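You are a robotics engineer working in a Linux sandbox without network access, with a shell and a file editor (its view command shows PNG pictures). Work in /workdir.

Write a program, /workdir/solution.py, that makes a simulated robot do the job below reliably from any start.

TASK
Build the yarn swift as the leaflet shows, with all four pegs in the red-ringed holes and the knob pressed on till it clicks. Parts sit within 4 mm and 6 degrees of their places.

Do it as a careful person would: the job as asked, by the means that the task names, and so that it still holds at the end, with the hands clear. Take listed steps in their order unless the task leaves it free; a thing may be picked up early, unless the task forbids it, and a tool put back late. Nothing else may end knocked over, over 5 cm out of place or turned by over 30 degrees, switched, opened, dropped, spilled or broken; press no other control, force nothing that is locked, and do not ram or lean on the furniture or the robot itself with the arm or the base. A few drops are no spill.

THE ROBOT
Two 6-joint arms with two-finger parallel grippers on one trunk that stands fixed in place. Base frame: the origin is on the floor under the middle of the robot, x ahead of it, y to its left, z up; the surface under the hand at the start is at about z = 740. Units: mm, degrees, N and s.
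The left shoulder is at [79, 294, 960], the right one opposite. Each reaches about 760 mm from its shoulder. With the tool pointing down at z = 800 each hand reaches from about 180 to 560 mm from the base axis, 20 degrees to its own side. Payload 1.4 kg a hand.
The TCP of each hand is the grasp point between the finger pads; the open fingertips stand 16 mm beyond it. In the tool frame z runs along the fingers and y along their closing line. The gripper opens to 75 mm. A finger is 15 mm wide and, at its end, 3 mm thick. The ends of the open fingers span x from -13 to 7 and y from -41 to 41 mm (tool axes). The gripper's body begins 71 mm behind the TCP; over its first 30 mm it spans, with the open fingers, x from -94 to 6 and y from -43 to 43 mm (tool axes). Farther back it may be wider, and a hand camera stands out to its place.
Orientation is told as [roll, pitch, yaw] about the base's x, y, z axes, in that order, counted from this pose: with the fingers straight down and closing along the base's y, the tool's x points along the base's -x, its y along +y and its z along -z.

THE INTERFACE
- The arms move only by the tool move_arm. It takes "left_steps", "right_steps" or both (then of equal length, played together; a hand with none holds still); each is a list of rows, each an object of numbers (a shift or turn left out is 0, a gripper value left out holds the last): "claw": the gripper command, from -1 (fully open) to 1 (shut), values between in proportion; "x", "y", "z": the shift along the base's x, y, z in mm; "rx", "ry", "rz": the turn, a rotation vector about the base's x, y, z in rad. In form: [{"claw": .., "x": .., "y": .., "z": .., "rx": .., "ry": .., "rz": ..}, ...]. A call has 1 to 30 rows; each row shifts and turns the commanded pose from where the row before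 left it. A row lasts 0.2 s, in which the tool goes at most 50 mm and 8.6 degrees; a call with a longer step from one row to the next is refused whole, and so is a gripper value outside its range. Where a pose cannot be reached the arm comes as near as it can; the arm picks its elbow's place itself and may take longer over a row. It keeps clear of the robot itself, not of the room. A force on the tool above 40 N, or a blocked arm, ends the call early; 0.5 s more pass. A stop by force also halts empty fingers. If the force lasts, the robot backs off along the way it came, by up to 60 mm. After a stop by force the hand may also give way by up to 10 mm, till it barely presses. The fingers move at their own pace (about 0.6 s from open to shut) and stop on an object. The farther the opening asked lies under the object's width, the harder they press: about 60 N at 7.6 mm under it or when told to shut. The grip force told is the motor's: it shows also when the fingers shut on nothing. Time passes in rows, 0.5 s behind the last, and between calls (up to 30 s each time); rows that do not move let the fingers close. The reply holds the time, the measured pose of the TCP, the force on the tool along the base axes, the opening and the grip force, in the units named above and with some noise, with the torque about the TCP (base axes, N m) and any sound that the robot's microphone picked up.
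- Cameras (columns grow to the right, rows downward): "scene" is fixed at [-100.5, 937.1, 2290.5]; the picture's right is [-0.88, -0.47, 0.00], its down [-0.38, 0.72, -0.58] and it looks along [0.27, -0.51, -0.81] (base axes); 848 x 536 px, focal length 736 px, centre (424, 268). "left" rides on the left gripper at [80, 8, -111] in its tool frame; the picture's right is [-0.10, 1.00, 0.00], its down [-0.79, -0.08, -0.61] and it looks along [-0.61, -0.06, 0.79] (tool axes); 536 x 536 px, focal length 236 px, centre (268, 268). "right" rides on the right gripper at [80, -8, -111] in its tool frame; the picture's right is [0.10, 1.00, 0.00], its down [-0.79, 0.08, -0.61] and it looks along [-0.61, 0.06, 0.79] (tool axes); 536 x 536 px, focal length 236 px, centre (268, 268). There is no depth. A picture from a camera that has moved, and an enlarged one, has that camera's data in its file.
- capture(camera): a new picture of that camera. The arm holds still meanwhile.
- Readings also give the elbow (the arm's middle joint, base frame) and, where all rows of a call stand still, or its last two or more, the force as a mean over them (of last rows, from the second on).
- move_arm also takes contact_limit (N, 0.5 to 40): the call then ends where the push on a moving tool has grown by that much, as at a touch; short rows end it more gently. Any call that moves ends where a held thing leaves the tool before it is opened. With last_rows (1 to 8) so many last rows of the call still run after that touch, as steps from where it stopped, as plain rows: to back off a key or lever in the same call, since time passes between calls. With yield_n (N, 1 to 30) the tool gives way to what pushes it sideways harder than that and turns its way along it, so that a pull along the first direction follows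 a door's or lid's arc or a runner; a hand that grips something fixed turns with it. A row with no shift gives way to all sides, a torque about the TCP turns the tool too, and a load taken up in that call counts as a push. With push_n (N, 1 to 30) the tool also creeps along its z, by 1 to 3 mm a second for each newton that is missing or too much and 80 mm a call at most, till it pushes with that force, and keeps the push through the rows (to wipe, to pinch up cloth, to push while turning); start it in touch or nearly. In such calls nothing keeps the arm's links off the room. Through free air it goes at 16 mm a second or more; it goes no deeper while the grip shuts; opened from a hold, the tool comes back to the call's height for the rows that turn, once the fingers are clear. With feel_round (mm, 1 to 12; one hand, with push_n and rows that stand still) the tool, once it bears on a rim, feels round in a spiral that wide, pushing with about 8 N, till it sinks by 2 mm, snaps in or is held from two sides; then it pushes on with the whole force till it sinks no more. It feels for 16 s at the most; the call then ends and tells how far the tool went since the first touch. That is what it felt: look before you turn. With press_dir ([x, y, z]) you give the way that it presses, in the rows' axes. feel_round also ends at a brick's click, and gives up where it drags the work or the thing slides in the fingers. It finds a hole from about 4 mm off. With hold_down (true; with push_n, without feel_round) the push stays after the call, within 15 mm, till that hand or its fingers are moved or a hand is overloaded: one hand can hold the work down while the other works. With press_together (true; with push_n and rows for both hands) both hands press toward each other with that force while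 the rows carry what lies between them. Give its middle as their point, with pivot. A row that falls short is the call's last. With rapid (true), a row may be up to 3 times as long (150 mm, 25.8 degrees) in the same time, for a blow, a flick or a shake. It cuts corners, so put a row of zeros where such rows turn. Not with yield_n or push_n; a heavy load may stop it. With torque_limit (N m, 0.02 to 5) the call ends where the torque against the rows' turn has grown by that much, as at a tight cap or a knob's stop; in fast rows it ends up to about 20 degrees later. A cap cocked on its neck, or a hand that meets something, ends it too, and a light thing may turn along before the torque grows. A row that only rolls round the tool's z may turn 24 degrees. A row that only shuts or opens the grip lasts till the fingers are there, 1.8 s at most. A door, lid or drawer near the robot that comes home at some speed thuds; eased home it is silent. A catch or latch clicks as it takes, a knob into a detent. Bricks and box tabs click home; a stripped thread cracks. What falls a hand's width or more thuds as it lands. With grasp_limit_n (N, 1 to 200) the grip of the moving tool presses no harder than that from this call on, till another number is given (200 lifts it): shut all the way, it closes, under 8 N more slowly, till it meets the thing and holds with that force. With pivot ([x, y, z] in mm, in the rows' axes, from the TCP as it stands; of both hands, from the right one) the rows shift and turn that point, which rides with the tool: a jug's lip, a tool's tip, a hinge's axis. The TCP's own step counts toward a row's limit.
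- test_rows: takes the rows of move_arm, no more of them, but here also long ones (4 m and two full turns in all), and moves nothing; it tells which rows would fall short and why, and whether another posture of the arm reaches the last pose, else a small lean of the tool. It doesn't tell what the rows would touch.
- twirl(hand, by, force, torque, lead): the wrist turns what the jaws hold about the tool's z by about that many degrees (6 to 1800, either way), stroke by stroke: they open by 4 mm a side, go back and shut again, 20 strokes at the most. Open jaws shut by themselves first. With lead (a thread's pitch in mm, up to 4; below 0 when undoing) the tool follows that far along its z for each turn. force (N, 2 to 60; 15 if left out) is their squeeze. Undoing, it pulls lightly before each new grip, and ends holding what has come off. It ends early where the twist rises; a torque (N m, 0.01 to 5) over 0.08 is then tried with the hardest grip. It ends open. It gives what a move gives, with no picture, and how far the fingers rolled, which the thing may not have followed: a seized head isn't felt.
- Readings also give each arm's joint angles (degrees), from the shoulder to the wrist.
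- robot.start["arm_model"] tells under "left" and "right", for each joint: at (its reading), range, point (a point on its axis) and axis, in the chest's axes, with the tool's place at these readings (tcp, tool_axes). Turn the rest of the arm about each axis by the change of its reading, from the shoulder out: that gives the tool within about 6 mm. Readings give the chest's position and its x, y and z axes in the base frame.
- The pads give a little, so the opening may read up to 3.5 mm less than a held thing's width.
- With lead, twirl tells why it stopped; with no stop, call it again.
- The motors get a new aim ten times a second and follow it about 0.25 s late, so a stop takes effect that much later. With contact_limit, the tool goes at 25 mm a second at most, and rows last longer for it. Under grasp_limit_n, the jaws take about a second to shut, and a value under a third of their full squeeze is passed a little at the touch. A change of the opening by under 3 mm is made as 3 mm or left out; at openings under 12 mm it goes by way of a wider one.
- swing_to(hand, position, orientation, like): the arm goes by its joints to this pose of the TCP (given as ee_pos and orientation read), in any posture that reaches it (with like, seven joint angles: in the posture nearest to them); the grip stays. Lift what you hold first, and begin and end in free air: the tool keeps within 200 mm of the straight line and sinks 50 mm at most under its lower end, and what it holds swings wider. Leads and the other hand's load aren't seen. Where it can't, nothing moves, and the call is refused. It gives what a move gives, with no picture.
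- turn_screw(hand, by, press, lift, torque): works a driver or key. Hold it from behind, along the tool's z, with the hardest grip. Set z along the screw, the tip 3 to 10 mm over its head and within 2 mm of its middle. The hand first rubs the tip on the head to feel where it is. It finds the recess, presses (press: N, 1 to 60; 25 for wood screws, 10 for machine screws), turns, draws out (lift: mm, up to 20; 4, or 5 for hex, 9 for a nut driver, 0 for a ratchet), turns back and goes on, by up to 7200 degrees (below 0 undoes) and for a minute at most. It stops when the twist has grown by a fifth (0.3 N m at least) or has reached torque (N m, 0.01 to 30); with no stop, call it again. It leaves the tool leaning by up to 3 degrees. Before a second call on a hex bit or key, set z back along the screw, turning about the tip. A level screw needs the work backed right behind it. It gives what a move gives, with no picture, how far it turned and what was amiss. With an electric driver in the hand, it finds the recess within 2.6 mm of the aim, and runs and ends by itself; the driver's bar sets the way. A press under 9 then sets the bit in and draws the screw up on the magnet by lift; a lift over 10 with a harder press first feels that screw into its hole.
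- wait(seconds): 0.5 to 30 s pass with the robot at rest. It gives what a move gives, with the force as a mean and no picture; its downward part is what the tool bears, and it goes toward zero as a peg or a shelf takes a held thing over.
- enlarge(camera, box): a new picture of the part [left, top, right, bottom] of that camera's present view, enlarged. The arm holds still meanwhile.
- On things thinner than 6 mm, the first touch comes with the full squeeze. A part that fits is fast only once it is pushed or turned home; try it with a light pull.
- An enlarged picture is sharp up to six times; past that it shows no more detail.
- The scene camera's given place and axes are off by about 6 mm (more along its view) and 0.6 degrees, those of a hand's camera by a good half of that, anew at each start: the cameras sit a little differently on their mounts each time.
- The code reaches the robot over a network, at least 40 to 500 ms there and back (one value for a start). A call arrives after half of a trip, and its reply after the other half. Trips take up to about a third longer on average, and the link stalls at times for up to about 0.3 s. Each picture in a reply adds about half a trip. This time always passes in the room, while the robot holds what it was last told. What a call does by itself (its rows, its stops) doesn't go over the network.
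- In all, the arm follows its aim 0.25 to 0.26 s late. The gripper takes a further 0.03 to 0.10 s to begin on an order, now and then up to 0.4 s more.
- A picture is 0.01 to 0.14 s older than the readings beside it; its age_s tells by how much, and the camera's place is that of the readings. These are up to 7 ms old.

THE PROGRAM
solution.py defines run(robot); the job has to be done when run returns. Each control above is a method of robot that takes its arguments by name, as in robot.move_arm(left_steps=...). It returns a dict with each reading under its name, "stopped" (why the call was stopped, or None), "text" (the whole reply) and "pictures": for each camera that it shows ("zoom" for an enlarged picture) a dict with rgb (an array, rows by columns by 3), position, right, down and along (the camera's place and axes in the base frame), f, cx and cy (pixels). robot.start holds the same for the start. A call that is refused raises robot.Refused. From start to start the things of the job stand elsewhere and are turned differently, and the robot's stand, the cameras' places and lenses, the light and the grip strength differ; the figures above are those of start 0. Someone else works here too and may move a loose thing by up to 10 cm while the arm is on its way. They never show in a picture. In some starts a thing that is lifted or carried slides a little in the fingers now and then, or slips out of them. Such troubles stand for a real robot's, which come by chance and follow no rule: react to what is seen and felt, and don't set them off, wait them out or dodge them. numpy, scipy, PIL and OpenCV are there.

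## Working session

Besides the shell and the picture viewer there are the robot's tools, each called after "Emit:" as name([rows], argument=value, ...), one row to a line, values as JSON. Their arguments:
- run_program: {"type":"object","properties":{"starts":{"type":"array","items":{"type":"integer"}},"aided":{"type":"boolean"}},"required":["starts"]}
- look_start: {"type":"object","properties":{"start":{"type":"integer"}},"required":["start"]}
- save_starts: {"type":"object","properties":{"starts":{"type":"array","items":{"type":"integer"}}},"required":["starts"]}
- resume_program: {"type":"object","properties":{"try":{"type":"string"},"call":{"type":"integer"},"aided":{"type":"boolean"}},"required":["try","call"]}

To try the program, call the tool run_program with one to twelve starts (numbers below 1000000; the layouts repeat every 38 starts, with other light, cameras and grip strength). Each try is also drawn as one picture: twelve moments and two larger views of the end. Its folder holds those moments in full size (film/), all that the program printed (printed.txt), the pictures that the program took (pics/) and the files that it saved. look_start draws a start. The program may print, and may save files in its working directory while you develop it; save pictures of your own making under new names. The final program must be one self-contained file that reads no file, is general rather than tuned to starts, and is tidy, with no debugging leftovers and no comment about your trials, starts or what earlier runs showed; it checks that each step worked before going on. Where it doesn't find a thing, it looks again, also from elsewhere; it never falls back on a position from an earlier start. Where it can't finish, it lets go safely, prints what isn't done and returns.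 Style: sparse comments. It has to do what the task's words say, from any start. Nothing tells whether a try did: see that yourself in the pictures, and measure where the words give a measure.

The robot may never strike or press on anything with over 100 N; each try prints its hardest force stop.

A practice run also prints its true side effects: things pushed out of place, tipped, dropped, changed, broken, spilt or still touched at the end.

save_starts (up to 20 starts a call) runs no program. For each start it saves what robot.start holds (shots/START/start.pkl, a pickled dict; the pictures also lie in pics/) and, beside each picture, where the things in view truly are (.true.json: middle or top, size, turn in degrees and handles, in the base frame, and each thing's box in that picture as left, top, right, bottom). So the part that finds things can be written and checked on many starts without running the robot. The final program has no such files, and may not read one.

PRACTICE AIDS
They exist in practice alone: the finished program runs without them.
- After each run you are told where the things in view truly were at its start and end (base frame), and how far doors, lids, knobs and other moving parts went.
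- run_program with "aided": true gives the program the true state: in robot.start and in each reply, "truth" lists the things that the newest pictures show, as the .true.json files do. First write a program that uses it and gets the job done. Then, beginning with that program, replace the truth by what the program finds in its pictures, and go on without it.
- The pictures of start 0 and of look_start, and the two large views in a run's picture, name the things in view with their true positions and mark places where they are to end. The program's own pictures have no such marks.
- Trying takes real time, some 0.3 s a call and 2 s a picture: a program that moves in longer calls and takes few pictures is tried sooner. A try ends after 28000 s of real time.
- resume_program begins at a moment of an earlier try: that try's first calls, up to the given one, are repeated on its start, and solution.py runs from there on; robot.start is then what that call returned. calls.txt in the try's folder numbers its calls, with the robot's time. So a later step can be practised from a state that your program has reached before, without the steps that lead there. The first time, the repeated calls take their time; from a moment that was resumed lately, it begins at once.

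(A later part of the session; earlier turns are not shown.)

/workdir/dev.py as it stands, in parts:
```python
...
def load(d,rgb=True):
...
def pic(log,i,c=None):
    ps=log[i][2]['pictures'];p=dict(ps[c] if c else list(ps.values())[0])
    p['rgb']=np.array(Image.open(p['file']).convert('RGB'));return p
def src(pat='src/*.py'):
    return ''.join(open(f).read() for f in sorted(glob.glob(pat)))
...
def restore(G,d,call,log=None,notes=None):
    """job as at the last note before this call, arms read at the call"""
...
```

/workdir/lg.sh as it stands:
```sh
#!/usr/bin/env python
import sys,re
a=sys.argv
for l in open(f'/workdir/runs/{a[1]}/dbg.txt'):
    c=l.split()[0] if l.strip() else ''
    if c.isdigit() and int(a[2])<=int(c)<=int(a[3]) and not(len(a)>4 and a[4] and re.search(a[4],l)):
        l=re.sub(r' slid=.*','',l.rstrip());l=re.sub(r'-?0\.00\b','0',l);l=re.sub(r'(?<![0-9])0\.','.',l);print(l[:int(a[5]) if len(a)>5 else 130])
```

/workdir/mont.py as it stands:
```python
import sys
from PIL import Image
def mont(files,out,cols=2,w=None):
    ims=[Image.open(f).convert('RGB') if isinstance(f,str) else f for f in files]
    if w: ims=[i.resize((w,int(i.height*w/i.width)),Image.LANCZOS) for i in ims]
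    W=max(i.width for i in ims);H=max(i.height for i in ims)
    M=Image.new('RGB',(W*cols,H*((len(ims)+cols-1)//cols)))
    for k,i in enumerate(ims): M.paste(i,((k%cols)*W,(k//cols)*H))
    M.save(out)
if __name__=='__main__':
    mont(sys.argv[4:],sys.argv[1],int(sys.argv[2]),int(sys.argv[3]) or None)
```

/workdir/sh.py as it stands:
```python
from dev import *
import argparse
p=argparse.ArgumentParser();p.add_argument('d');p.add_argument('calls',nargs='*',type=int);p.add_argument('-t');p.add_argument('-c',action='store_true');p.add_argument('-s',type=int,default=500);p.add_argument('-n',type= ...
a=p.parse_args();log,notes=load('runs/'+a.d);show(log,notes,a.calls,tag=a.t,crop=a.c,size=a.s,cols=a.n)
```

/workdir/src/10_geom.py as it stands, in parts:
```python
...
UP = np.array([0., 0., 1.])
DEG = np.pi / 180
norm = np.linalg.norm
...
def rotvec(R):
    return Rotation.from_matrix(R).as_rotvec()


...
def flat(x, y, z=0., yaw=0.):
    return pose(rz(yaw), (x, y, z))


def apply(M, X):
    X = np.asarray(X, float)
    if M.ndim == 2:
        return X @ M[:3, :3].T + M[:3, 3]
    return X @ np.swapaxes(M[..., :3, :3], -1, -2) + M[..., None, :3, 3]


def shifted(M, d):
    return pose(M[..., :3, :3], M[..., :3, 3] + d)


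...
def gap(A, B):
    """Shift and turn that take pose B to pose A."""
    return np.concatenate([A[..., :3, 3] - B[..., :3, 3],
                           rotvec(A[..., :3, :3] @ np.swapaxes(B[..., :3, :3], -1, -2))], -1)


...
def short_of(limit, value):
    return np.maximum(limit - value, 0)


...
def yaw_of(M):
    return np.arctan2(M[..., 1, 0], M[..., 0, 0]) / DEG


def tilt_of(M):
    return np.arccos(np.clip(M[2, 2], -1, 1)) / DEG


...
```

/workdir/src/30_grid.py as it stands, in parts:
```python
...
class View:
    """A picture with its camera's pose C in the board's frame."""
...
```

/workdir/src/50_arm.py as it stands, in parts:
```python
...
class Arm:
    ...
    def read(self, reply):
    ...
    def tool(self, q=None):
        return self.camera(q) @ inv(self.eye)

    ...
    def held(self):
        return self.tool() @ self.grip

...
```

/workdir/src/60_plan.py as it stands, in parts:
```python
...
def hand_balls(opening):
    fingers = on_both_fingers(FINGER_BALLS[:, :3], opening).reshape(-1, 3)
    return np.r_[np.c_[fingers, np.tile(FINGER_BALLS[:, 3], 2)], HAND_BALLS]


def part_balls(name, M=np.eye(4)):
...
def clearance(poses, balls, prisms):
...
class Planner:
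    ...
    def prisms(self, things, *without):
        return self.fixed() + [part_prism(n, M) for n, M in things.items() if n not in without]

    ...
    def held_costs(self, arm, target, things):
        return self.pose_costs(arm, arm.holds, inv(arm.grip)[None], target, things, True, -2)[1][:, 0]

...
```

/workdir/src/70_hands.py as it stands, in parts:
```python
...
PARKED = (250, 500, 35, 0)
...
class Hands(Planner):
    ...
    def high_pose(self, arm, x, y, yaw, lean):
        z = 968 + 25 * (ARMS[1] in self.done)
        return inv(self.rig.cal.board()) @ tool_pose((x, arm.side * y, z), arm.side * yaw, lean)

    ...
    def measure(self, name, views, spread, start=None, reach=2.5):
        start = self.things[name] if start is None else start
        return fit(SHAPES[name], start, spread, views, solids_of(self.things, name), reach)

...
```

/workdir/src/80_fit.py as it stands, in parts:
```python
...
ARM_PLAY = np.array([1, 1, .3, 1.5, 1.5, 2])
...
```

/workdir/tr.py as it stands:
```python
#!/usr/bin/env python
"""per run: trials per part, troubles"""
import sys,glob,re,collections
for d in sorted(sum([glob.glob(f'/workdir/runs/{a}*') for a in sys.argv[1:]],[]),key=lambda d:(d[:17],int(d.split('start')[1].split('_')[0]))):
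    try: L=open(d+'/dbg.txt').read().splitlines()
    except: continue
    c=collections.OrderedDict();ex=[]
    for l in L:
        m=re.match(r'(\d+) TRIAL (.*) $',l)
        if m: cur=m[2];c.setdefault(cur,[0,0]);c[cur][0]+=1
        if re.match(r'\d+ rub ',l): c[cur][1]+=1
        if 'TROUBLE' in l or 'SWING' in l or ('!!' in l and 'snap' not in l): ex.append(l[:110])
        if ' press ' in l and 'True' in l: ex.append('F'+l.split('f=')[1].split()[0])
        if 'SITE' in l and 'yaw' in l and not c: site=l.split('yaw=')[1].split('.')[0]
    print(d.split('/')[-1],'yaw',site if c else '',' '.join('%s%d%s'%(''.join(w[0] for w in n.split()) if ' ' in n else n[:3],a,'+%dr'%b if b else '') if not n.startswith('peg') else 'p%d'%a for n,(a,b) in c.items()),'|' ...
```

Emit:
run_program(starts=[89,90,91,92,93,94,95,96,97,98,99,100])

```text
start 89: the program ran to its end; ended at 773 s after 454 calls; force stops 0; side effects: none; picture: runs/031_start89/film.png
truly, at the start (base frame, mm): lower swift foot middle [572.0, -182.0, 758.0], turned -95.0 degrees; upper swift foot middle [470.0, 511.0, 757.0], turned 120.0 degrees; swift spindle middle [452.0, -272.0, 795.0], turned -90.0 degrees; swift riser middle [564.0, 307.0, 761.0], turned -75.0 degrees; bearing ring middle [365.0, 67.0, 750.0], turned 85.0 degrees; lower swift arm middle [300.0, 276.0, 755.0], turned -90.0 degrees; upper swift arm middle [302.0, -200.0, 755.0], turned -90.0 degrees; swift peg middle [452.0, -172.0, 805.0], turned -90.0 degrees; swift peg middle [452.0, -222.0, 805.0], turned -90.0 degrees; swift peg middle [452.0, -322.0, 805.0], turned -90.0 degrees; swift peg middle [452.0, -372.0, 805.0], turned -90.0 degrees; swift knob middle [582.0, 384.0, 757.0], turned -106.0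 degrees; peg block middle [452.0, -272.0, 756.0], turned -90.0 degrees; blue project board middle [431.0, 38.0, 743.0], turned -90.0 degrees; swift leaflet middle [737.0, -73.0, 873.0], turned -92.0 degrees
truly, at the end (base frame, mm): lower swift foot middle [445.0, 41.0, 758.0], turned -120.0 degrees; upper swift foot middle [445.0, 41.0, 758.0], turned 150.0 degrees; swift riser middle [445.0, 41.0, 785.0], turned 166.0 degrees; lower swift arm middle [445.0, 40.0, 817.0], turned -75.0 degrees; upper swift arm middle [445.0, 40.0, 817.0], turned 15.0 degrees; swift peg middle [595.0, 81.0, 865.0], turned -75.0 degrees; swift peg middle [406.0, 190.0, 865.0], turned -30.0 degrees; swift peg middle [484.0, -110.0, 865.0], turned -30.0 degrees; swift peg middle [296.0, -1.0, 865.0], turned -30.0 degrees; swift knob middle [445.0, 41.0, 840.0], turned 119.0 degrees; peg block middle [451.0, -272.0, 756.0], turned -90.0 degrees
The swift is built.
calls 455 time 773.0 cpu 128

start 90: the program ran to its end; ended at 809 s after 440 calls; force stops 0; side effects: none; picture: runs/031_start90/film.png
truly, at the start (base frame, mm): lower swift foot middle [580.0, 49.0, 758.0], turned 77.0 degrees; upper swift foot middle [426.0, 340.0, 758.0], turned -90.0 degrees; swift spindle middle [501.0, -280.0, 795.0], turned -90.0 degrees; swift riser middle [507.0, 283.0, 761.0], turned -64.0 degrees; bearing ring middle [633.0, 272.0, 750.0], turned 77.0 degrees; lower swift arm middle [351.0, 268.0, 755.0], turned -90.0 degrees; upper swift arm middle [338.0, -259.0, 755.0], turned 85.0 degrees; swift peg middle [501.0, -180.0, 805.0], turned -90.0 degrees; swift peg middle [501.0, -230.0, 805.0], turned -90.0 degrees; swift peg middle [501.0, -330.0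, 805.0], turned -90.0 degrees; swift peg middle [501.0, -380.0, 805.0], turned -90.0 degrees; swift knob middle [475.0, -6.0, 757.0], turned 103.0 degrees; blue project board middle [481.0, 30.0, 743.0], turned -90.0 degrees; peg block middle [501.0, -280.0, 756.0], turned -90.0 degrees
truly, at the end (base frame, mm): lower swift foot middle [400.0, -40.0, 758.0], turned -30.0 degrees; upper swift foot middle [400.0, -41.0, 758.0], turned 60.0 degrees; swift riser middle [400.0, -40.0, 785.0], turned -109.0 degrees; lower swift arm middle [401.0, -41.0, 817.0], turned 14.0 degrees; upper swift arm middle [401.0, -41.0, 817.0], turned 104.0 degrees; swift peg middle [552.0, -4.0, 865.0], turned -31.0 degrees; swift peg middle [365.0, 110.0, 865.0], turned -47.0 degrees; swift peg middle [438.0, -192.0, 864.0], turned -136.0 degrees; swift peg middle [250.0, -77.0, 865.0], turned -76.0 degrees; swift knob middle [401.0, -40.0, 840.0], turned 72.0 degrees; peg block middle [502.0, -280.0, 756.0], turned -90.0 degrees
The swift is built.
calls 441 time 808.8 cpu 128

start 91: the program ran to its end; ended at 797 s after 431 calls; force stops 0; side effects: none; picture: runs/031_start91/film.png
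truly, at the start (base frame, mm): lower swift foot middle [470.0, -4.0, 758.0], turned -76.0 degrees; upper swift foot middle [326.0, 240.0, 758.0], turned -90.0 degrees; swift spindle middle [401.0, -380.0, 795.0], turned -90.0 degrees; swift riser middle [517.0, 318.0, 761.0], turned 116.0 degrees; bearing ring middle [389.0, 247.0, 750.0], turned -144.0 degrees; lower swift arm middle [251.0, 168.0, 755.0], turned -90.0 degrees; upper swift arm middle [250.0, -424.0, 755.0], turned -78.0 degrees; swift peg middle [401.0, -280.0, 805.0], turned -90.0 degrees; swift peg middle [401.0, -330.0, 805.0], turned -90.0 degrees; swift peg middle [401.0, -430.0, 805.0], turned -90.0 degrees; swift peg middle [401.0, -480.0, 805.0], turned -90.0 degrees; swift knob middle [307.0, 37.0, 757.0], turned -169.0 degrees; blue project board middle [381.0, -70.0, 743.0], turned -90.0 degrees; peg block middle [401.0, -380.0, 756.0], turned -90.0 degrees; swift leaflet middle [682.0, 31.0, 873.0], turned -91.0 degrees
truly, at the end (base frame, mm): lower swift foot middle [395.0, -80.0, 758.0], turned -160.0 degrees; upper swift foot middle [395.0, -81.0, 758.0], turned -70.0 degrees; swift riser middle [396.0, -81.0, 785.0], turned -163.0 degrees; lower swift arm middle [396.0, -81.0, 817.0], turned -114.0 degrees; upper swift arm middle [396.0, -81.0, 817.0], turned -24.0 degrees; swift peg middle [458.0, 60.0, 865.0], turned -9.0 degrees; swift peg middle [537.0, -144.0, 865.0], turned -24.0 degrees; swift peg middle [254.0, -19.0, 865.0], turned -54.0 degrees; swift peg middle [332.0, -223.0, 865.0], turned -55.0 degrees; swift knob middle [396.0, -81.0, 840.0], turned 106.0 degrees; peg block middle [400.0, -380.0, 756.0], turned -90.0 degrees
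Trouble: the right arm stopped short: stopped in row 4 (right hand): the held thing left the tool; the commanded pose is now the measured one
The swift is built.
calls 432 time 796.7 cpu 150

start 92: the program ran to its end; ended at 707 s after 428 calls; force stops 0; side effects: none; picture: runs/031_start92/film.png
truly, at the start (base frame, mm): lower swift foot middle [518.0, 175.0, 758.0], turned -173.0 degrees; upper swift foot middle [624.0, 400.0, 758.0], turned -92.0 degrees; swift spindle middle [500.0, -214.0, 795.0], turned -90.0 degrees; swift riser middle [473.0, 269.0, 761.0], turned 166.0 degrees; bearing ring middle [409.0, 247.0, 750.0], turned 92.0 degrees; lower swift arm middle [352.0, 334.0, 755.0], turned -90.0 degrees; upper swift arm middle [371.0, -125.0, 755.0], turned 90.0 degrees; swift peg middle [500.0, -114.0, 805.0], turned -90.0 degrees; swift peg middle [500.0, -164.0, 805.0], turned -90.0 degrees; swift peg middle [499.0, -264.0, 805.0], turned -90.0 degrees; swift peg middle [499.0, -314.0, 805.0], turned -90.0 degrees; swift knob middle [464.0, 88.0, 757.0], turned 156.0 degrees; blue project board middle [481.0, 96.0, 743.0], turned -90.0 degrees; peg block middle [500.0, -214.0, 756.0], turned -90.0 degrees
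truly, at the end (base frame, mm): lower swift foot middle [415.0, 19.0, 758.0], turned 144.0 degrees; upper swift foot middle [415.0, 19.0, 758.0], turned 54.0 degrees; swift riser middle [414.0, 19.0, 785.0], turned 116.0 degrees; lower swift arm middle [413.0, 19.0, 817.0], turned -169.0 degrees; upper swift arm middle [413.0, 19.0, 817.0], turned 99.0 degrees; swift peg middle [566.0, 47.0, 865.0], turned -95.0 degrees; swift peg middle [387.0, 172.0, 865.0], turned 41.0 degrees; swift peg middle [439.0, -135.0, 865.0], turned -50.0 degrees; swift peg middle [260.0, -10.0, 865.0], turned -80.0 degrees; swift knob middle [413.0, 19.0, 840.0], turned 137.0 degrees; peg block middle [500.0, -214.0, 756.0], turned -90.0 degrees
The swift is built.
calls 429 time 707.0 cpu 130

start 93: the program ran to its end; ended at 778 s after 448 calls; force stops 0; side effects: none; picture: runs/031_start93/film.png
truly, at the start (base frame, mm): lower swift foot middle [499.0, -97.0, 758.0], turned -113.0 degrees; upper swift foot middle [427.0, 213.0, 758.0], turned -90.0 degrees; swift spindle middle [506.0, -407.0, 795.0], turned -90.0 degrees; swift riser middle [543.0, 191.0, 761.0], turned -12.0 degrees; bearing ring middle [624.0, 62.0, 750.0], turned -31.0 degrees; lower swift arm middle [333.0, 127.0, 755.0], turned -88.0 degrees; upper swift arm middle [356.0, -336.0, 755.0], turned -90.0 degrees; swift peg middle [506.0, -307.0, 805.0], turned -90.0 degrees; swift peg middle [506.0, -357.0, 805.0], turned -90.0 degrees; swift peg middle [507.0, -457.0, 805.0], turned -90.0 degrees; swift peg middle [507.0, -507.0, 805.0], turned -90.0 degrees; swift knob middle [600.0, 187.0, 757.0], turned -169.0 degrees; blue project board middle [484.0, -97.0, 743.0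], turned -90.0 degrees; peg block middle [506.0, -407.0, 756.0], turned -90.0 degrees
truly, at the end (base frame, mm): lower swift foot middle [415.0, -18.0, 758.0], turned -59.0 degrees; upper swift foot middle [415.0, -18.0, 758.0], turned -149.0 degrees; swift riser middle [415.0, -17.0, 785.0], turned -13.0 degrees; lower swift arm middle [415.0, -17.0, 817.0], turned 166.0 degrees; upper swift arm middle [415.0, -16.0, 817.0], turned 76.0 degrees; swift peg middle [453.0, 134.0, 864.0], turned -29.0 degrees; swift peg middle [565.0, -54.0, 865.0], turned -14.0 degrees; swift peg middle [265.0, 21.0, 865.0], turned -44.0 degrees; swift peg middle [377.0, -166.0, 865.0], turned -74.0 degrees; swift knob middle [415.0, -17.0, 840.0], turned -124.0 degrees; peg block middle [506.0, -407.0, 756.0], turned -89.0 degrees
The swift is built.
calls 449 time 777.8 cpu 119

start 94: the program ran to its end; ended at 810 s after 485 calls; force stops 0; side effects: none; picture: runs/031_start94/film.png
truly, at the start (base frame, mm): lower swift foot middle [519.0, 123.0, 758.0], turned 29.0 degrees; upper swift foot middle [439.0, 391.0, 758.0], turned 85.0 degrees; swift spindle middle [501.0, -280.0, 795.0], turned -90.0 degrees; swift riser middle [559.0, 424.0, 761.0], turned 134.0 degrees; bearing ring middle [622.0, 290.0, 750.0], turned 84.0 degrees; lower swift arm middle [351.0, 268.0, 755.0], turned -90.0 degrees; upper swift arm middle [340.0, -243.0, 755.0], turned 81.0 degrees; swift peg middle [501.0, -180.0, 805.0], turned -90.0 degrees; swift peg middle [501.0, -230.0, 805.0], turned -90.0 degrees; swift peg middle [501.0, -330.0, 805.0], turned -90.0 degrees; swift peg middle [501.0, -380.0, 805.0], turned -90.0 degrees; swift knob middle [526.0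, 350.0, 757.0], turned -173.0 degrees; blue project board middle [481.0, 30.0, 743.0], turned -90.0 degrees; peg block middle [501.0, -280.0, 756.0], turned -90.0 degrees
truly, at the end (base frame, mm): lower swift foot middle [398.0, -40.0, 758.0], turned -30.0 degrees; upper swift foot middle [398.0, -40.0, 758.0], turned -120.0 degrees; swift riser middle [399.0, -39.0, 785.0], turned 73.0 degrees; lower swift arm middle [399.0, -39.0, 817.0], turned 14.0 degrees; upper swift arm middle [400.0, -39.0, 817.0], turned 104.0 degrees; swift peg middle [550.0, 0.0, 865.0], turned -31.0 degrees; swift peg middle [363.0, 112.0, 865.0], turned -31.0 degrees; swift peg middle [436.0, -189.0, 865.0], turned -45.0 degrees; swift peg middle [249.0, -77.0, 865.0], turned -76.0 degrees; swift knob middle [399.0, -39.0, 840.0], turned 142.0 degrees; peg block middle [501.0, -280.0, 756.0], turned -90.0 degrees
Trouble: the lower foot is not where it was
The swift is built.
calls 486 time 809.9 cpu 163

start 95: the program ran to its end; ended at 709 s after 442 calls; force stops 0; side effects: none; picture: runs/031_start95/film.png
truly, at the start (base frame, mm): lower swift foot middle [521.0, 76.0, 758.0], turned 127.0 degrees; upper swift foot middle [510.0, 556.0, 757.0], turned 124.0 degrees; swift spindle middle [451.0, -230.0, 795.0], turned -90.0 degrees; swift riser middle [362.0, 207.0, 761.0], turned 114.0 degrees; bearing ring middle [583.0, 397.0, 750.0], turned -10.0 degrees; lower swift arm middle [260.0, 336.0, 755.0], turned -86.0 degrees; upper swift arm middle [386.0, -177.0, 755.0], turned -91.0 degrees; swift peg middle [451.0, -130.0, 805.0], turned -90.0 degrees; swift peg middle [451.0, -180.0, 805.0], turned -90.0 degrees; swift peg middle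 [451.0, -280.0, 805.0], turned -90.0 degrees; swift peg middle [451.0, -330.0, 805.0], turned -90.0 degrees; swift knob middle [569.0, 255.0, 757.0], turned 177.0 degrees; peg block middle [451.0, -230.0, 756.0], turned -90.0 degrees; blue project board middle [431.0, 80.0, 743.0], turned -90.0 degrees
truly, at the end (base frame, mm): lower swift foot middle [400.0, 3.0, 758.0], turned 135.0 degrees; upper swift foot middle [400.0, 3.0, 758.0], turned 45.0 degrees; swift riser middle [400.0, 3.0, 785.0], turned 68.0 degrees; lower swift arm middle [400.0, 3.0, 817.0], turned 0.0 degrees; upper swift arm middle [400.0, 3.0, 817.0], turned -90.0 degrees; swift peg middle [555.0, 3.0, 865.0], turned -45.0 degrees; swift peg middle [400.0, 158.0, 865.0], turned -90.0 degrees; swift peg middle [400.0, -152.0, 865.0], turned -74.0 degrees; swift peg middle [245.0, 4.0, 865.0], turned -45.0 degrees; swift knob middle [400.0, 3.0, 840.0], turned -154.0 degrees; peg block middle [451.0, -230.0, 756.0], turned -90.0 degrees
The swift is built.
calls 443 time 709.0 cpu 119

start 96: the program ran to its end; ended at 997 s after 568 calls; force stops 0; side effects: none; picture: runs/031_start96/film.png
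truly, at the start (base frame, mm): lower swift foot middle [405.0, 24.0, 758.0], turned 104.0 degrees; upper swift foot middle [400.0, 378.0, 758.0], turned -94.0 degrees; swift spindle middle [457.0, -242.0, 795.0], turned -90.0 degrees; swift riser middle [522.0, 462.0, 761.0], turned -176.0 degrees; bearing ring middle [490.0, 407.0, 750.0], turned 83.0 degrees; lower swift arm middle [317.0, 395.0, 755.0], turned -92.0 degrees; upper swift arm middle [307.0, -170.0, 755.0], turned -90.0 degrees; swift peg middle [457.0, -142.0, 805.0], turned -90.0 degrees; swift peg middle [457.0, -192.0, 805.0], turned -90.0 degrees; swift peg middle [457.0, -292.0, 805.0], turned -90.0 degrees; swift peg middle [457.0, -342.0, 805.0], turned -90.0 degrees; swift knob middle [577.0, 134.0, 757.0], turned -44.0 degrees; blue project board middle [437.0, 68.0, 743.0], turned -90.0 degrees; peg block middle [457.0, -242.0, 756.0], turned -90.0 degrees
truly, at the end (base frame, mm): lower swift foot middle [399.0, 86.0, 758.0], turned 79.0 degrees; upper swift foot middle [399.0, 86.0, 758.0], turned 169.0 degrees; swift riser middle [400.0, 85.0, 785.0], turned -142.0 degrees; lower swift arm middle [401.0, 85.0, 817.0], turned 124.0 degrees; upper swift arm middle [401.0, 85.0, 817.0], turned -145.0 degrees; swift peg middle [528.0, 173.0, 864.0], turned -116.0 degrees; swift peg middle [313.0, 214.0, 865.0], turned -40.0 degrees; swift peg middle [488.0, -42.0, 865.0], turned -41.0 degrees; swift peg middle [273.0, -2.0, 865.0], turned -40.0 degrees; swift knob middle [400.0, 85.0, 840.0], turned -26.0 degrees; peg block middle [456.0, -242.0, 756.0], turned -90.0 degrees
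The swift is built.
calls 569 time 996.5 cpu 129

start 97: the program ran to its end; ended at 856 s after 402 calls; force stops 0; side effects: none; picture: runs/031_start97/film.png
truly, at the start (base frame, mm): lower swift foot middle [465.0, 86.0, 758.0], turned -95.0 degrees; upper swift foot middle [426.0, 340.0, 758.0], turned -90.0 degrees; swift spindle middle [501.0, -280.0, 795.0], turned -90.0 degrees; swift riser middle [568.0, 434.0, 761.0], turned -78.0 degrees; bearing ring middle [492.0, 434.0, 750.0], turned -23.0 degrees; lower swift arm middle [351.0, 268.0, 755.0], turned -90.0 degrees; upper swift arm middle [351.0, -208.0, 755.0], turned -90.0 degrees; swift peg middle [501.0, -180.0, 805.0], turned -90.0 degrees; swift peg middle [501.0, -230.0, 805.0], turned -90.0 degrees; swift peg middle [501.0, -330.0, 805.0], turned -90.0 degrees; swift peg middle [501.0, -380.0, 805.0], turned -90.0 degrees; peg block middle [501.0, -280.0, 756.0], turned -90.0 degrees
truly, at the end (base frame, mm): lower swift foot middle [401.0, -39.0, 758.0], turned -30.0 degrees; upper swift foot middle [401.0, -39.0, 758.0], turned -120.0 degrees; swift riser middle [401.0, -38.0, 785.0], turned -78.0 degrees; lower swift arm middle [402.0, -38.0, 817.0], turned 14.0 degrees; upper swift arm middle [402.0, -38.0, 817.0], turned -76.0 degrees; swift peg middle [552.0, 0.0, 865.0], turned -31.0 degrees; swift peg middle [364.0, 112.0, 865.0], turned -46.0 degrees; swift peg middle [439.0, -188.0, 865.0], turned -136.0 degrees; swift peg middle [251.0, -76.0, 865.0], turned -61.0 degrees; swift knob middle [401.0, -38.0, 840.0], turned -11.0 degrees; peg block middle [501.0, -280.0, 756.0], turned -91.0 degrees
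The swift is built.
calls 403 time 855.3 cpu 127

start 98: the program ran to its end; ended at 586 s after 343 calls; force stops 0; side effects: sw high is still touched; picture: runs/031_start98/film.png
truly, at the start (base frame, mm): lower swift foot middle [528.0, -120.0, 758.0], turned -175.0 degrees; upper swift foot middle [603.0, 178.0, 758.0], turned -84.0 degrees; swift spindle middle [504.0, -325.0, 795.0], turned -90.0 degrees; swift riser middle [596.0, 369.0, 761.0], turned -4.0 degrees; bearing ring middle [469.0, 33.0, 750.0], turned -162.0 degrees; lower swift arm middle [355.0, 224.0, 755.0], turned -90.0 degrees; upper swift arm middle [354.0, -252.0, 755.0], turned -90.0 degrees; swift peg middle [504.0, -225.0, 805.0], turned -90.0 degrees; swift peg middle [504.0, -275.0, 805.0], turned -90.0 degrees; swift peg middle [504.0, -375.0, 805.0], turned -90.0 degrees; swift peg middle [504.0, -425.0, 805.0], turned -90.0 degrees; swift knob middle [517.0, 449.0, 757.0], turned 90.0 degrees; peg block middle [504.0, -325.0, 756.0], turned -90.0 degrees; blue project board middle [484.0, -15.0, 743.0], turned -90.0 degrees
truly, at the end (base frame, mm): lower swift foot middle [419.0, -98.0, 758.0], turned -130.0 degrees; upper swift foot middle [419.0, -98.0, 758.0], turned -40.0 degrees; swift spindle middle [421.0, -98.0, 795.0], turned -51.0 degrees; swift riser middle [421.0, -98.0, 785.0], turned -14.0 degrees; bearing ring middle [421.0, -98.0, 804.0], turned -142.0 degrees; lower swift arm middle [421.0, -97.0, 817.0], turned -84.0 degrees; upper swift arm middle [418.0, -101.0, 939.0], turned -175.0 degrees; swift peg middle [504.0, -225.0, 805.0], turned -90.0 degrees; swift peg middle [504.0, -275.0, 805.0], turned -90.0 degrees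; swift peg middle [504.0, -375.0, 805.0], turned -90.0 degrees; swift peg middle [504.0, -425.0, 805.0], turned -90.0 degrees; swift knob middle [517.0, 449.0, 757.0], turned 90.0 degrees; blue project board middle [484.0, -15.0, 743.0], turned -90.0 degrees; peg block middle [504.0, -325.0, 756.0], turned -90.0 degrees; swift leaflet middle [813.0, 44.0, 873.0], turned -90.0 degrees
Trouble: the lower arm is not where it was
Trouble: no clear way for the right arm
Trouble: no clear way for the right arm
Trouble: no clear way for the right arm
Trouble: no clear way for the right arm
Trouble: no clear way for the right arm
Trouble: no clear way for the right arm
Trouble: no clear way for the right arm
Trouble: no clear way for the right arm
Trouble: no clear way for the right arm
Trouble: no clear way for the right arm
Trouble: no clear way for the right arm
Trouble: no free place for the upper arm
Trouble: no clear way for the right arm
Trouble: no free place for the upper arm
Trouble: no clear way for the right arm
Trouble: no free place for the upper arm
Trouble: no clear way for the right arm
Not done: upper arm, peg 1, peg 2, peg 3, peg 4, knob
calls 344 time 586.3 cpu 180

start 99: the program ran to its end; ended at 707 s after 432 calls; force stops 0; side effects: none; picture: runs/031_start99/film.png
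truly, at the start (base frame, mm): lower swift foot middle [424.0, -111.0, 758.0], turned 18.0 degrees; upper swift foot middle [317.0, 409.0, 758.0], turned -94.0 degrees; swift spindle middle [401.0, -330.0, 795.0], turned -90.0 degrees; swift riser middle [387.0, 275.0, 761.0], turned -171.0 degrees; bearing ring middle [478.0, 266.0, 750.0], turned 151.0 degrees; lower swift arm middle [205.0, 301.0, 755.0], turned -93.0 degrees; upper swift arm middle [231.0, -167.0, 755.0], turned 90.0 degrees; swift peg middle [401.0, -230.0, 805.0], turned -90.0 degrees; swift peg middle [401.0, -280.0, 805.0], turned -90.0 degrees; swift peg middle [401.0, -380.0, 805.0], turned -90.0 degrees; swift peg middle [401.0, -430.0, 805.0], turned -90.0 degrees; swift knob middle [274.0, 185.0, 757.0], turned 150.0 degrees; peg block middle [401.0, -330.0, 756.0], turned -90.0 degrees; blue project board middle [381.0, -20.0, 743.0], turned -90.0 degrees
truly, at the end (base frame, mm): lower swift foot middle [386.0, -18.0, 758.0], turned 100.0 degrees; upper swift foot middle [386.0, -17.0, 758.0], turned -170.0 degrees; swift riser middle [386.0, -18.0, 785.0], turned 136.0 degrees; lower swift arm middle [385.0, -18.0, 817.0], turned 145.0 degrees; upper swift arm middle [385.0, -18.0, 817.0], turned 55.0 degrees; swift peg middle [474.0, 108.0, 865.0], turned -20.0 degrees; swift peg middle [512.0, -106.0, 865.0], turned -6.0 degrees; swift peg middle [258.0, 70.0, 865.0], turned -20.0 degrees; swift peg middle [296.0, -145.0, 864.0], turned -51.0 degrees; swift knob middle [386.0, -18.0, 840.0], turned 158.0 degrees; peg block middle [401.0, -330.0, 756.0], turned -91.0 degrees
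The swift is built.
calls 433 time 707.2 cpu 129

start 100: the program ran to its end; ended at 808 s after 436 calls; force stops 0; side effects: none; picture: runs/031_start100/film.png
truly, at the start (base frame, mm): lower swift foot middle [420.0, -37.0, 758.0], turned 170.0 degrees; upper swift foot middle [371.0, 311.0, 758.0], turned 93.0 degrees; swift spindle middle [404.0, -387.0, 795.0], turned -90.0 degrees; swift riser middle [533.0, 170.0, 761.0], turned -87.0 degrees; bearing ring middle [464.0, 202.0, 750.0], turned 77.0 degrees; lower swift arm middle [254.0, 161.0, 755.0], turned -90.0 degrees; upper swift arm middle [258.0, -469.0, 755.0], turned 86.0 degrees; swift peg middle [404.0, -287.0, 805.0], turned -90.0 degrees; swift peg middle [404.0, -337.0, 805.0], turned -90.0 degrees; swift peg middle [404.0, -437.0, 805.0], turned -90.0 degrees; swift peg middle [404.0, -487.0, 805.0], turned -90.0 degrees; swift knob middle [513.0, 315.0, 757.0], turned -157.0 degrees; peg block middle [404.0, -387.0, 756.0], turned -90.0 degrees; blue project board middle [384.0, -77.0, 743.0], turned -90.0 degrees; swift leaflet middle [722.0, -158.0, 873.0], turned -92.0 degrees
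truly, at the end (base frame, mm): lower swift foot middle [400.0, -19.0, 758.0], turned 154.0 degrees; upper swift foot middle [400.0, -19.0, 758.0], turned -116.0 degrees; swift riser middle [400.0, -18.0, 785.0], turned -26.0 degrees; lower swift arm middle [400.0, -17.0, 817.0], turned 19.0 degrees; upper swift arm middle [400.0, -17.0, 817.0], turned -71.0 degrees; swift peg middle [546.0, 33.0, 865.0], turned -41.0 degrees; swift peg middle [349.0, 129.0, 864.0], turned -42.0 degrees; swift peg middle [451.0, -163.0, 865.0], turned -27.0 degrees; swift peg middle [254.0, -68.0, 865.0], turned -27.0 degrees; swift knob middle [399.0, -17.0, 840.0], turned -107.0 degrees; peg block middle [405.0, -387.0, 756.0], turned -91.0 degrees
The swift is built.
calls 437 time 808.4 cpu 124
```

```bash
cd /workdir && grep -n -E "TRIAL upper arm|TROUBLE" runs/031_start98/dbg.txt | head -5 | cut -c1-100; c=$(grep -m1 "take upper arm" runs/031_start98/dbg.txt | cut -d' ' -f1); c2=$(grep "TRIAL upper arm" runs/031_start98/dbg.txt | head -1| cut -d' ' -f1); ./lg.sh 031_start98 $((c2-30)) $((c2+45)) 'trim|stand|rest' 150 | head -70
```

```text
272:249 TRIAL upper arm 
314:268 TROUBLE e=the lower arm is not where it was
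317:273 TROUBLE e=no clear way for the right arm
320:278 TROUBLE e=no clear way for the right arm
323:282 TROUBLE e=no clear way for the right arm
219 held lower arm v219 sup .75/420 moved=[-.06 0 .07 -.04 0 .03]
219 hover error=[.22 .20 -.14] height=7.18 tilt=.06
219 aligned parts=[.01 .30 .12]
221 held lower arm v221 sup .73/418 moved=[-.02 .01 .05 -.02 .02 .02]
221 DEPTH lower arm rim=20.03 miss=[1.76 -2.46 20.90 -1.10 -1.20 .12] own=[-2.60 -1.55]
221 rub way=[-.58 .81] count=0
223 held lower arm v223 sup .75/420 moved=[-.07 -.02 -.01 0 .01 .02]
223 DEPTH lower arm rim=20.03 miss=[1.93 -2.26 21.00 1.66 1.24 .15] own=[-2.42 -1.74]
223 rub way=[-.65 .76] count=1
225 held lower arm v225 sup .74/418 moved=[-.03 .01 .01 -.01 .03 .01]
225 DEPTH lower arm rim=20.03 miss=[-.18 -.75 20.96 2.30 1.95 .06] own=[-.73 .24]
225 rub way=[.23 .97] count=2
227 held lower arm v227 sup .72/418 moved=[.04 .01 -.01 -.01 -.01 0]
227 DEPTH lower arm rim=20.03 miss=[3.72 -.50 21.54 2.47 -1.94 .49] own=[-.81 -3.66]
227 rub way=[-.99 .13] count=3
229 held lower arm v229 sup .74/410 moved=[-.01 .01 -.01 0 -.01 0]
229 DEPTH lower arm rim=20.03 miss=[-5.13 1.05 11.49 .94 4.66 0] own=[1.47 5.02]
231 held lower arm v231 sup .72/399 moved=[.04 0 -.02 -.02 .01 .01]
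231 DEPTH lower arm rim=20.03 miss=[-1.16 -.10 .15 .08 .26 .14] own=[0 1.17]
235 built lower arm v235 sup .75/594 miss=[-1.15 .08 .30 .15 .18 .17]
236 spindle v236 sup .67/87 top=[1.48 .87 89.01]
236 take upper arm hand=right cost=1.00 roll=0
241 loose upper arm v241 sup .81/476 moved=[-.01 0 -.01 .01 .01 .01]
241 over err=[-2.68 -.69 34.41 .35 .01 -.71]
244 loose upper arm v244 sup .82/797 moved=[-.01 .03 -.02 -.01 0 -.01]
244 at grip miss=[1.57 -1.50 1.42 -.03 .12 .07]
245 shut opening=31.50
246 gripped v246 sup .83/273 moved=[-1.14 -.56 -.03 -.11 .10 -.16] grip=[31.43 -.08 17.72]
249 TRIAL upper arm
251 held upper arm v251 sup .82/272 moved=[.05 .02 .05 .02 -.11 -.02]
251 spindle v251 sup 0/0 top=[1.48 .87 89.01]
251 arms lower arm v251 sup .83/611 moved=[-.15 -.64 -.29 -.14 -.21 -.01] z=62.01 tilt=.03
253 held upper arm v253 sup .81/272 moved=[-.01 .01 .02 .01 .01 .03]
253 arms lower arm v253 sup .82/590 moved=[.12 .18 .02 -.03 -.32 .05] z=62.03 tilt=.35
253 hover error=[.86 -.73 -.09] height=4.61 tilt=.07
258 held upper arm v258 sup .83/272 moved=[-.01 -.01 .02 0 -.01 0]
258 arms lower arm v258 sup .77/1143 moved=[.52 -.05 -.04 .08 .11 .04] z=61.99 tilt=.25
258 hover error=[-.05 -.25 -.02] height=4.27 tilt=.46
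258 aligned parts=[.15 .20 .02]
260 held upper arm v260 sup .81/273 moved=[-.02 0 .01 0 0 0]
260 arms lower arm v260 sup .83/548 moved=[.47 .12 .03 -.01 -.17 .01] z=62.02 tilt=.41
260 DEPTH upper arm rim=18.00 miss=[-2.18 -.70 11.76 -.12 -.54 .05] own=[-2.24 -.51]
262 held upper arm v262 sup .83/271 moved=[-.02 0 .01 0 -.02 0]
262 arms lower arm v262 sup .82/565 moved=[.21 -.25 -.05 .12 .08 .03] z=61.97 tilt=.37
262 DEPTH upper arm rim=18.00 miss=[-1.76 .03 11.68 .35 -.23 -.01] own=[-1.75 .18]
262 rub way=[1.00 -.02] count=0
264 held upper arm v264 sup .81/274 moved=[-.03 0 .01 0 .04 -.01]
264 arms lower arm v264 sup .82/539 moved=[.32 -.15 .08 -.13 .10 -.10] z=62.06 tilt=.23
264 DEPTH upper arm rim=18.00 miss=[-.99 -.43 11.39 .29 -2.39 -.60] own=[-1.02 -.34]
264 rub way=[.92 .40] count=1
266 held upper arm v266 sup .81/273 moved=[-.02 0 .01 0 0 0]
266 arms lower arm v266 sup .83/579 moved=[.45 .47 0 -.08 -.01 .59] z=62.05 tilt=.25
266 DEPTH upper arm rim=18.00 miss=[-.91 .32 11.26 1.13 -2.38 -.36] own=[-.87 .41]
266 rub way=[.94 -.33] count=2
268 held upper arm v268 sup .80/269 moved=[-.09 0 .01 0 .04 -.01]
268 arms lower arm v268 sup .49/549 moved=[.63 -.53 0 .50 1.19 -1.11] z=62.06 tilt=1.06
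268 TROUBLE e=the lower arm is not where it was
273 TROUBLE e=no clear way for the right arm
278 TROUBLE e=no clear way for the right arm
282 TROUBLE e=no clear way for the right arm
286 TROUBLE e=no clear way for the right arm
290 TROUBLE e=no clear way for the right arm
294 TROUBLE e=no clear way for the right arm
```

```bash
cd /workdir && python tr.py 031 | cut -c1-200
```

```text
031_start89 yaw 60 uf1 spi1 ris1 rin1 la1 ua1 p1 p2 p1 p1 kno1 | F14
031_start90 yaw 150 uf1 spi1 ris1 rin1 la1 ua1+2r p1 p1 p1 p1 kno1 | F14
031_start91 yaw 20 uf1 spi1 ris1 rin1 la1+4r ua1+3r p1 p1 p1 p1 kno1 | 30 !! text=right joints allow a turn about the tool's z of: [10.0, -60.0] | stopped in row 4 (right hand): the | 30 TROUBLE e=the
031_start92 yaw 145 uf1 spi1 ris1 rin1 la1+1r ua1+4r p1 p1 p1 p1 kno1 | F18
031_start93 yaw 120 uf1 spi1 ris1 rin1 la1+4r ua3+1r p1 p1 p1 p1 kno1 | F14
031_start94 yaw 150 uf1 spi1 ris1 rin1 la1 ua1+4r p1 p1 p1 p1 kno1 | 42 TROUBLE e=the lower foot is not where it was | F14
031_start95 yaw 135 uf1 spi1 ris1 rin1 la1 ua1+1r p1 p1 p1 p1 kno1 | F18
031_start96 yaw 80 uf5 spi1 ris1 rin1 la1 ua1+1r p1 p1 p1 p1 kno1 | F14
031_start97 yaw 150 uf2 spi1 ris1 rin1 la1 ua2+4r p1 p1 p1 p1 kno1 | F18
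031_start98 yaw 50 uf1 spi1 ris1+1r rin1 la1+4r ua1+3r | 268 TROUBLE e=the lower arm is not where it was | 273 TROUBLE e=no clear way for the right arm | 278 TROUBLE e=no clear way for the right arm |
031_start99 yaw 100 uf1 spi1 ris1 rin1 la1+3r ua1+2r p1 p1 p1 p1 kno1 | F14
031_start100 yaw 155 uf1 spi1 ris1 rin1 la1 ua1+3r p1 p1 p1 p1 kno1 | F18
```

```bash
cd /workdir && python sh.py 031_start98 266 268 -t arms -s 520 -n 2 && cat > t92.py <<'E'
import dev,numpy as np
G={};exec(dev.src('src/[0-8]*.py')+open('dev_rec.py').read(),G);globals().update({k:v for k,v in G.items() if k[0]!='_'})
log,notes=dev.load('runs/031_start98')
for c in (267,269,270,271,272,273,274,278,282,300):
    j=dev.restore(G,'031_start98',c+1,log,notes)
    print(c,log[c][0],list(log[c][1])[:1],[(h,a.tool()[:3,3].round(),(a.q/DEG).round()) for h,a in j.rig.arms.items() if h=='right'])
j=dev.restore(G,'031_start98',279,log,notes);arm=j.rig.arms['right'];print('left',j.arms[0].tool()[:3,3],'held',arm.held()[:3,3],yaw_of(arm.held()),arm.grip[:3,3])
goal=j.high_pose(arm,*PARKED);balls=np.r_[hand_balls(arm.opening),part_balls(arm.holds,arm.grip)]
for k,p in enumerate(j.prisms(j.things,arm.holds)):
    c=[clearance(shifted(goal,UP*h)[None],balls,[p])[0] for h in (0,30,60)]
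    if min(c)<30: print(k,p[0][:3,3],p[1],np.round(c))
print((goal@arm.grip)[:3,3],yaw_of(goal@arm.grip),tilt_of(goal@arm.grip))
E
python t92.py
```

```text
267 move_arm ['right_steps'] [('right', array([-29., -80.,  92.]), array([25., 53., 60., 66., 90., 25.]))]
269 move_arm ['left_steps'] [('right', array([-29., -80.,  92.]), array([25., 53., 60., 66., 91., 25.]))]
270 swing_to ['hand'] [('right', array([-29., -80.,  92.]), array([25., 53., 60., 66., 90., 25.]))]
271 move_arm ['right_steps'] [('right', array([-32., -81., 156.]), array([25., 52., 46., 81., 90., 24.]))]
272 move_arm ['right_steps'] [('right', array([-32., -81., 156.]), array([25., 52., 46., 81., 90., 24.]))]
273 swing_to ['hand'] [('right', array([-32., -81., 156.]), array([25., 52., 46., 81., 90., 24.]))]
274 move_arm ['left_steps'] [('right', array([-32., -81., 156.]), array([25., 52., 46., 81., 90., 24.]))]
278 swing_to ['hand'] [('right', array([-32., -82., 201.]), array([25., 45., 48., 81., 90., 24.]))]
282 swing_to ['hand'] [('right', array([-33., -82., 201.]), array([25., 45., 48., 81., 90., 24.]))]
300 swing_to ['hand'] [('right', array([-34., -83., 193.]), array([25., 45., 50., 80., 90., 24.]))]
left [-243.85  509.89  218.59] held [-61.13 -83.74 179.82] 4.851274756832454 [31.28 -0.06 17.85]
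3 [-427.03 -286.84  178.57] [ 0.  0. 85.] [-15. -15. -11.]
[-262.21 -468.15  197.54] -34.85959860299258 1.4278225430556253
```

View /workdir/pics/a.png

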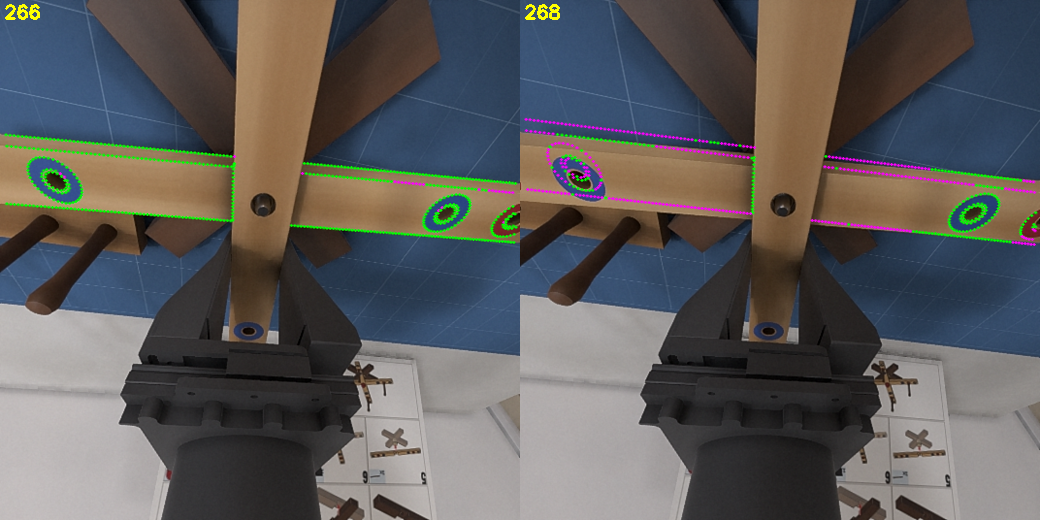

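```bash
cd /workdir && ./lg.sh 031_start98 258 268 'held|DEPTH|trim|hover' 150; cat > t93.py <<'E'
import dev,numpy as np
G={};exec(dev.src('src/[0-8]*.py')+open('dev_rec.py').read(),G);globals().update({k:v for k,v in G.items() if k[0]!='_'})
log,notes=dev.load('runs/031_start98')
for c in (262,264,266,268):
    n=[n for n in notes if n['call']==c and n['tag'].startswith('arms')][0]
    v=View(dev.pic(log,c),n['view'][1],'right');v.screens=n['view'][3]
    j=dev.restore(G,'031_start98',c+1,log,notes);j.things=dict(n['things'])
    print(c,'cam',v.C[:3,3],rotvec(v.C[:3,:3])/DEG,'spindle',apply(j.things['spindle'],UP*67)[:2],'arm',j.things['lower arm'][:3,3],yaw_of(j.things['lower arm']),'fit',n['M'][:3,3],yaw_of(n['M']))
    B=j.things['lower arm']
    for d in ((0,0),(2,0),(-2,0),(0,2),(0,-2),(4,0),(-4,0)):
        f=j.measure('lower arm',[v],ARM_PLAY,shifted(B,[*d,0]),3)
        if c==268 or d==(0,0): print('   ',d,'%.2f'%f.support,f.M[:3,3],'%.1f %.1f'%(yaw_of(f.M),tilt_of(f.M)))
E
python t93.py
```

```text
258 stand v258 sup .78/313 moved=[0 0 -.04 0 0 .01]
258 arms lower arm v258 sup .77/1143 moved=[.52 -.05 -.04 .08 .11 .04] z=61.99 tilt=.25
258 aligned parts=[.15 .20 .02]
260 stand v260 sup .81/165 moved=[-.02 -.06 -.02 -.01 0 -.03]
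260 arms lower arm v260 sup .83/548 moved=[.47 .12 .03 -.01 -.17 .01] z=62.02 tilt=.41
262 stand v262 sup .78/164 moved=[.06 .05 -.03 0 0 .03]
262 arms lower arm v262 sup .82/565 moved=[.21 -.25 -.05 .12 .08 .03] z=61.97 tilt=.37
262 rub way=[1.00 -.02] count=0
264 stand v264 sup .79/157 moved=[.04 -.01 -.03 0 0 .01]
264 arms lower arm v264 sup .82/539 moved=[.32 -.15 .08 -.13 .10 -.10] z=62.06 tilt=.23
264 rub way=[.92 .40] count=1
266 stand v266 sup .81/158 moved=[-.02 -.04 -.02 -.01 0 -.04]
266 arms lower arm v266 sup .83/579 moved=[.45 .47 0 -.08 -.01 .59] z=62.05 tilt=.25
266 rub way=[.94 -.33] count=2
268 stand v268 sup .78/154 moved=[.41 -.02 -.02 -.01 -.01 -.01]
268 arms lower arm v268 sup .49/549 moved=[.63 -.53 0 .50 1.19 -1.11] z=62.06 tilt=1.06
268 TROUBLE e=the lower arm is not where it was
262 cam [-117.44  -94.33  203.24] [ 96.26 116.3   40.16] spindle [-66.87 -83.02] arm [-66.21 -82.39  62.02] 95.08236051849468 fit [-66.   -82.63  61.97] 95.11007430553255
    (0, 0) 0.83 [-66.03 -82.34  62.01] 95.0 0.4
264 cam [-121.42  -94.21  200.94] [ 95.36 114.11  41.42] spindle [-66.82 -83.03] arm [-65.95 -82.65  61.97] 95.12183924457693 fit [-65.63 -82.8   62.06] 95.02008069263744
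    (0, 0) 0.83 [-65.62 -82.78  62.05] 95.0 0.3
266 cam [-120.76  -95.61  200.65] [ 95.12 114.84  42.61] spindle [-66.84 -83.07] arm [-65.65 -82.84  62.06] 94.97672918719803 fit [-65.21 -82.37  62.05] 95.56622456269186
    (0, 0) 0.83 [-65.2  -82.35  62.06] 95.6 0.3
268 cam [-116.88  -92.66  200.02] [ 94.11 114.11  41.44] spindle [-66.43 -83.08] arm [-64.79 -82.39  62.05] 95.55926911205975 fit [-64.17 -82.91  62.06] 94.43935887271147
    (0, 0) 0.45 [-62.86 -82.85  62.41] 94.7 3.8
    (2, 0) 0.83 [-61.35 -82.35  62.58] 95.8 1.7
    (-2, 0) 0.35 [-65.9  -82.89  62.25] 96.0 1.3
    (0, 2) 0.43 [-60.68 -81.12  62.01] 95.8 15.6
    (0, -2) 0.48 [-63.5  -83.03  62.65] 94.5 1.4
    (4, 0) 0.83 [-61.33 -82.36  62.57] 95.8 1.7
    (-4, 0) 0.34 [-66.76 -82.62  62.28] 96.2 1.8
```

```bash
cd /workdir && cat > t94.py <<'E'
import dev,numpy as np
G={};exec(dev.src('src/[0-8]*.py')+open('dev_rec.py').read(),G);globals().update({k:v for k,v in G.items() if k[0]!='_'})
log,notes=dev.load('runs/031_start98')
j=dev.restore(G,'031_start98',300,log,notes);arm=j.arms[1];name='upper arm';things=j.things;here=things[name]
turns=yaw_of(here)+np.arange(-90,90,15)
spots=np.array([flat(x,y,0,t) for x in range(-150,151,20) for y in range(-440,441,20) for t in turns])
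room=clearance(spots,part_balls(name),j.prisms(things,name))
cost=norm(gap(spots,here)*[1,1,0,0,0,150],axis=1)/100+short_of(40,room)/6
ks=[k for k in np.argsort(cost) if room[k]>14];print(len(ks))
ok=[(i,spots[k][:2,3].tolist(),round(yaw_of(spots[k])),round(room[k]),round(c,1)) for i,k in enumerate(ks) for c in [j.held_costs(arm,spots[k],things).min()] if np.isfinite(c)]
print(len(ok),ok[:8]);print({n:M[:2,3].round().tolist() for n,M in things.items()})
E
python t94.py
```

```text
2187
153 [(6, [-70.0, 120.0], -10, 44, np.float64(10.6)), (67, [-90.0, 120.0], -25, 37, np.float64(10.6)), (156, [-150.0, -340.0], -55, 48, np.float64(0.1)), (187, [-130.0, -360.0], -55, 44, np.float64(0.3)), (207, [-150.0, -360.0], -55, 47, np.float64(0.3)), (213, [-90.0, 100.0], -10, 32, np.float64(4.6)), (241, [-150.0, -320.0], -55, 37, np.float64(0.1)), (247, [-130.0, -380.0], -55, 55, np.float64(0.6))]
{'block': [20.0, -310.0], 'lower arm': [-65.0, -82.0], 'upper arm': [-63.0, -85.0], 'lower foot': [-66.0, -83.0], 'upper foot': [-65.0, -83.0], 'riser': [-64.0, -83.0], 'ring': [-66.0, -82.0], 'knob': [32.0, 465.0], 'peg 1': [20.0, -210.0], 'peg 2': [20.0, -260.0], 'peg 3': [20.0, -360.0], 'peg 4': [20.0, -410.0], 'spindle': [-66.0, -84.0]}
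```

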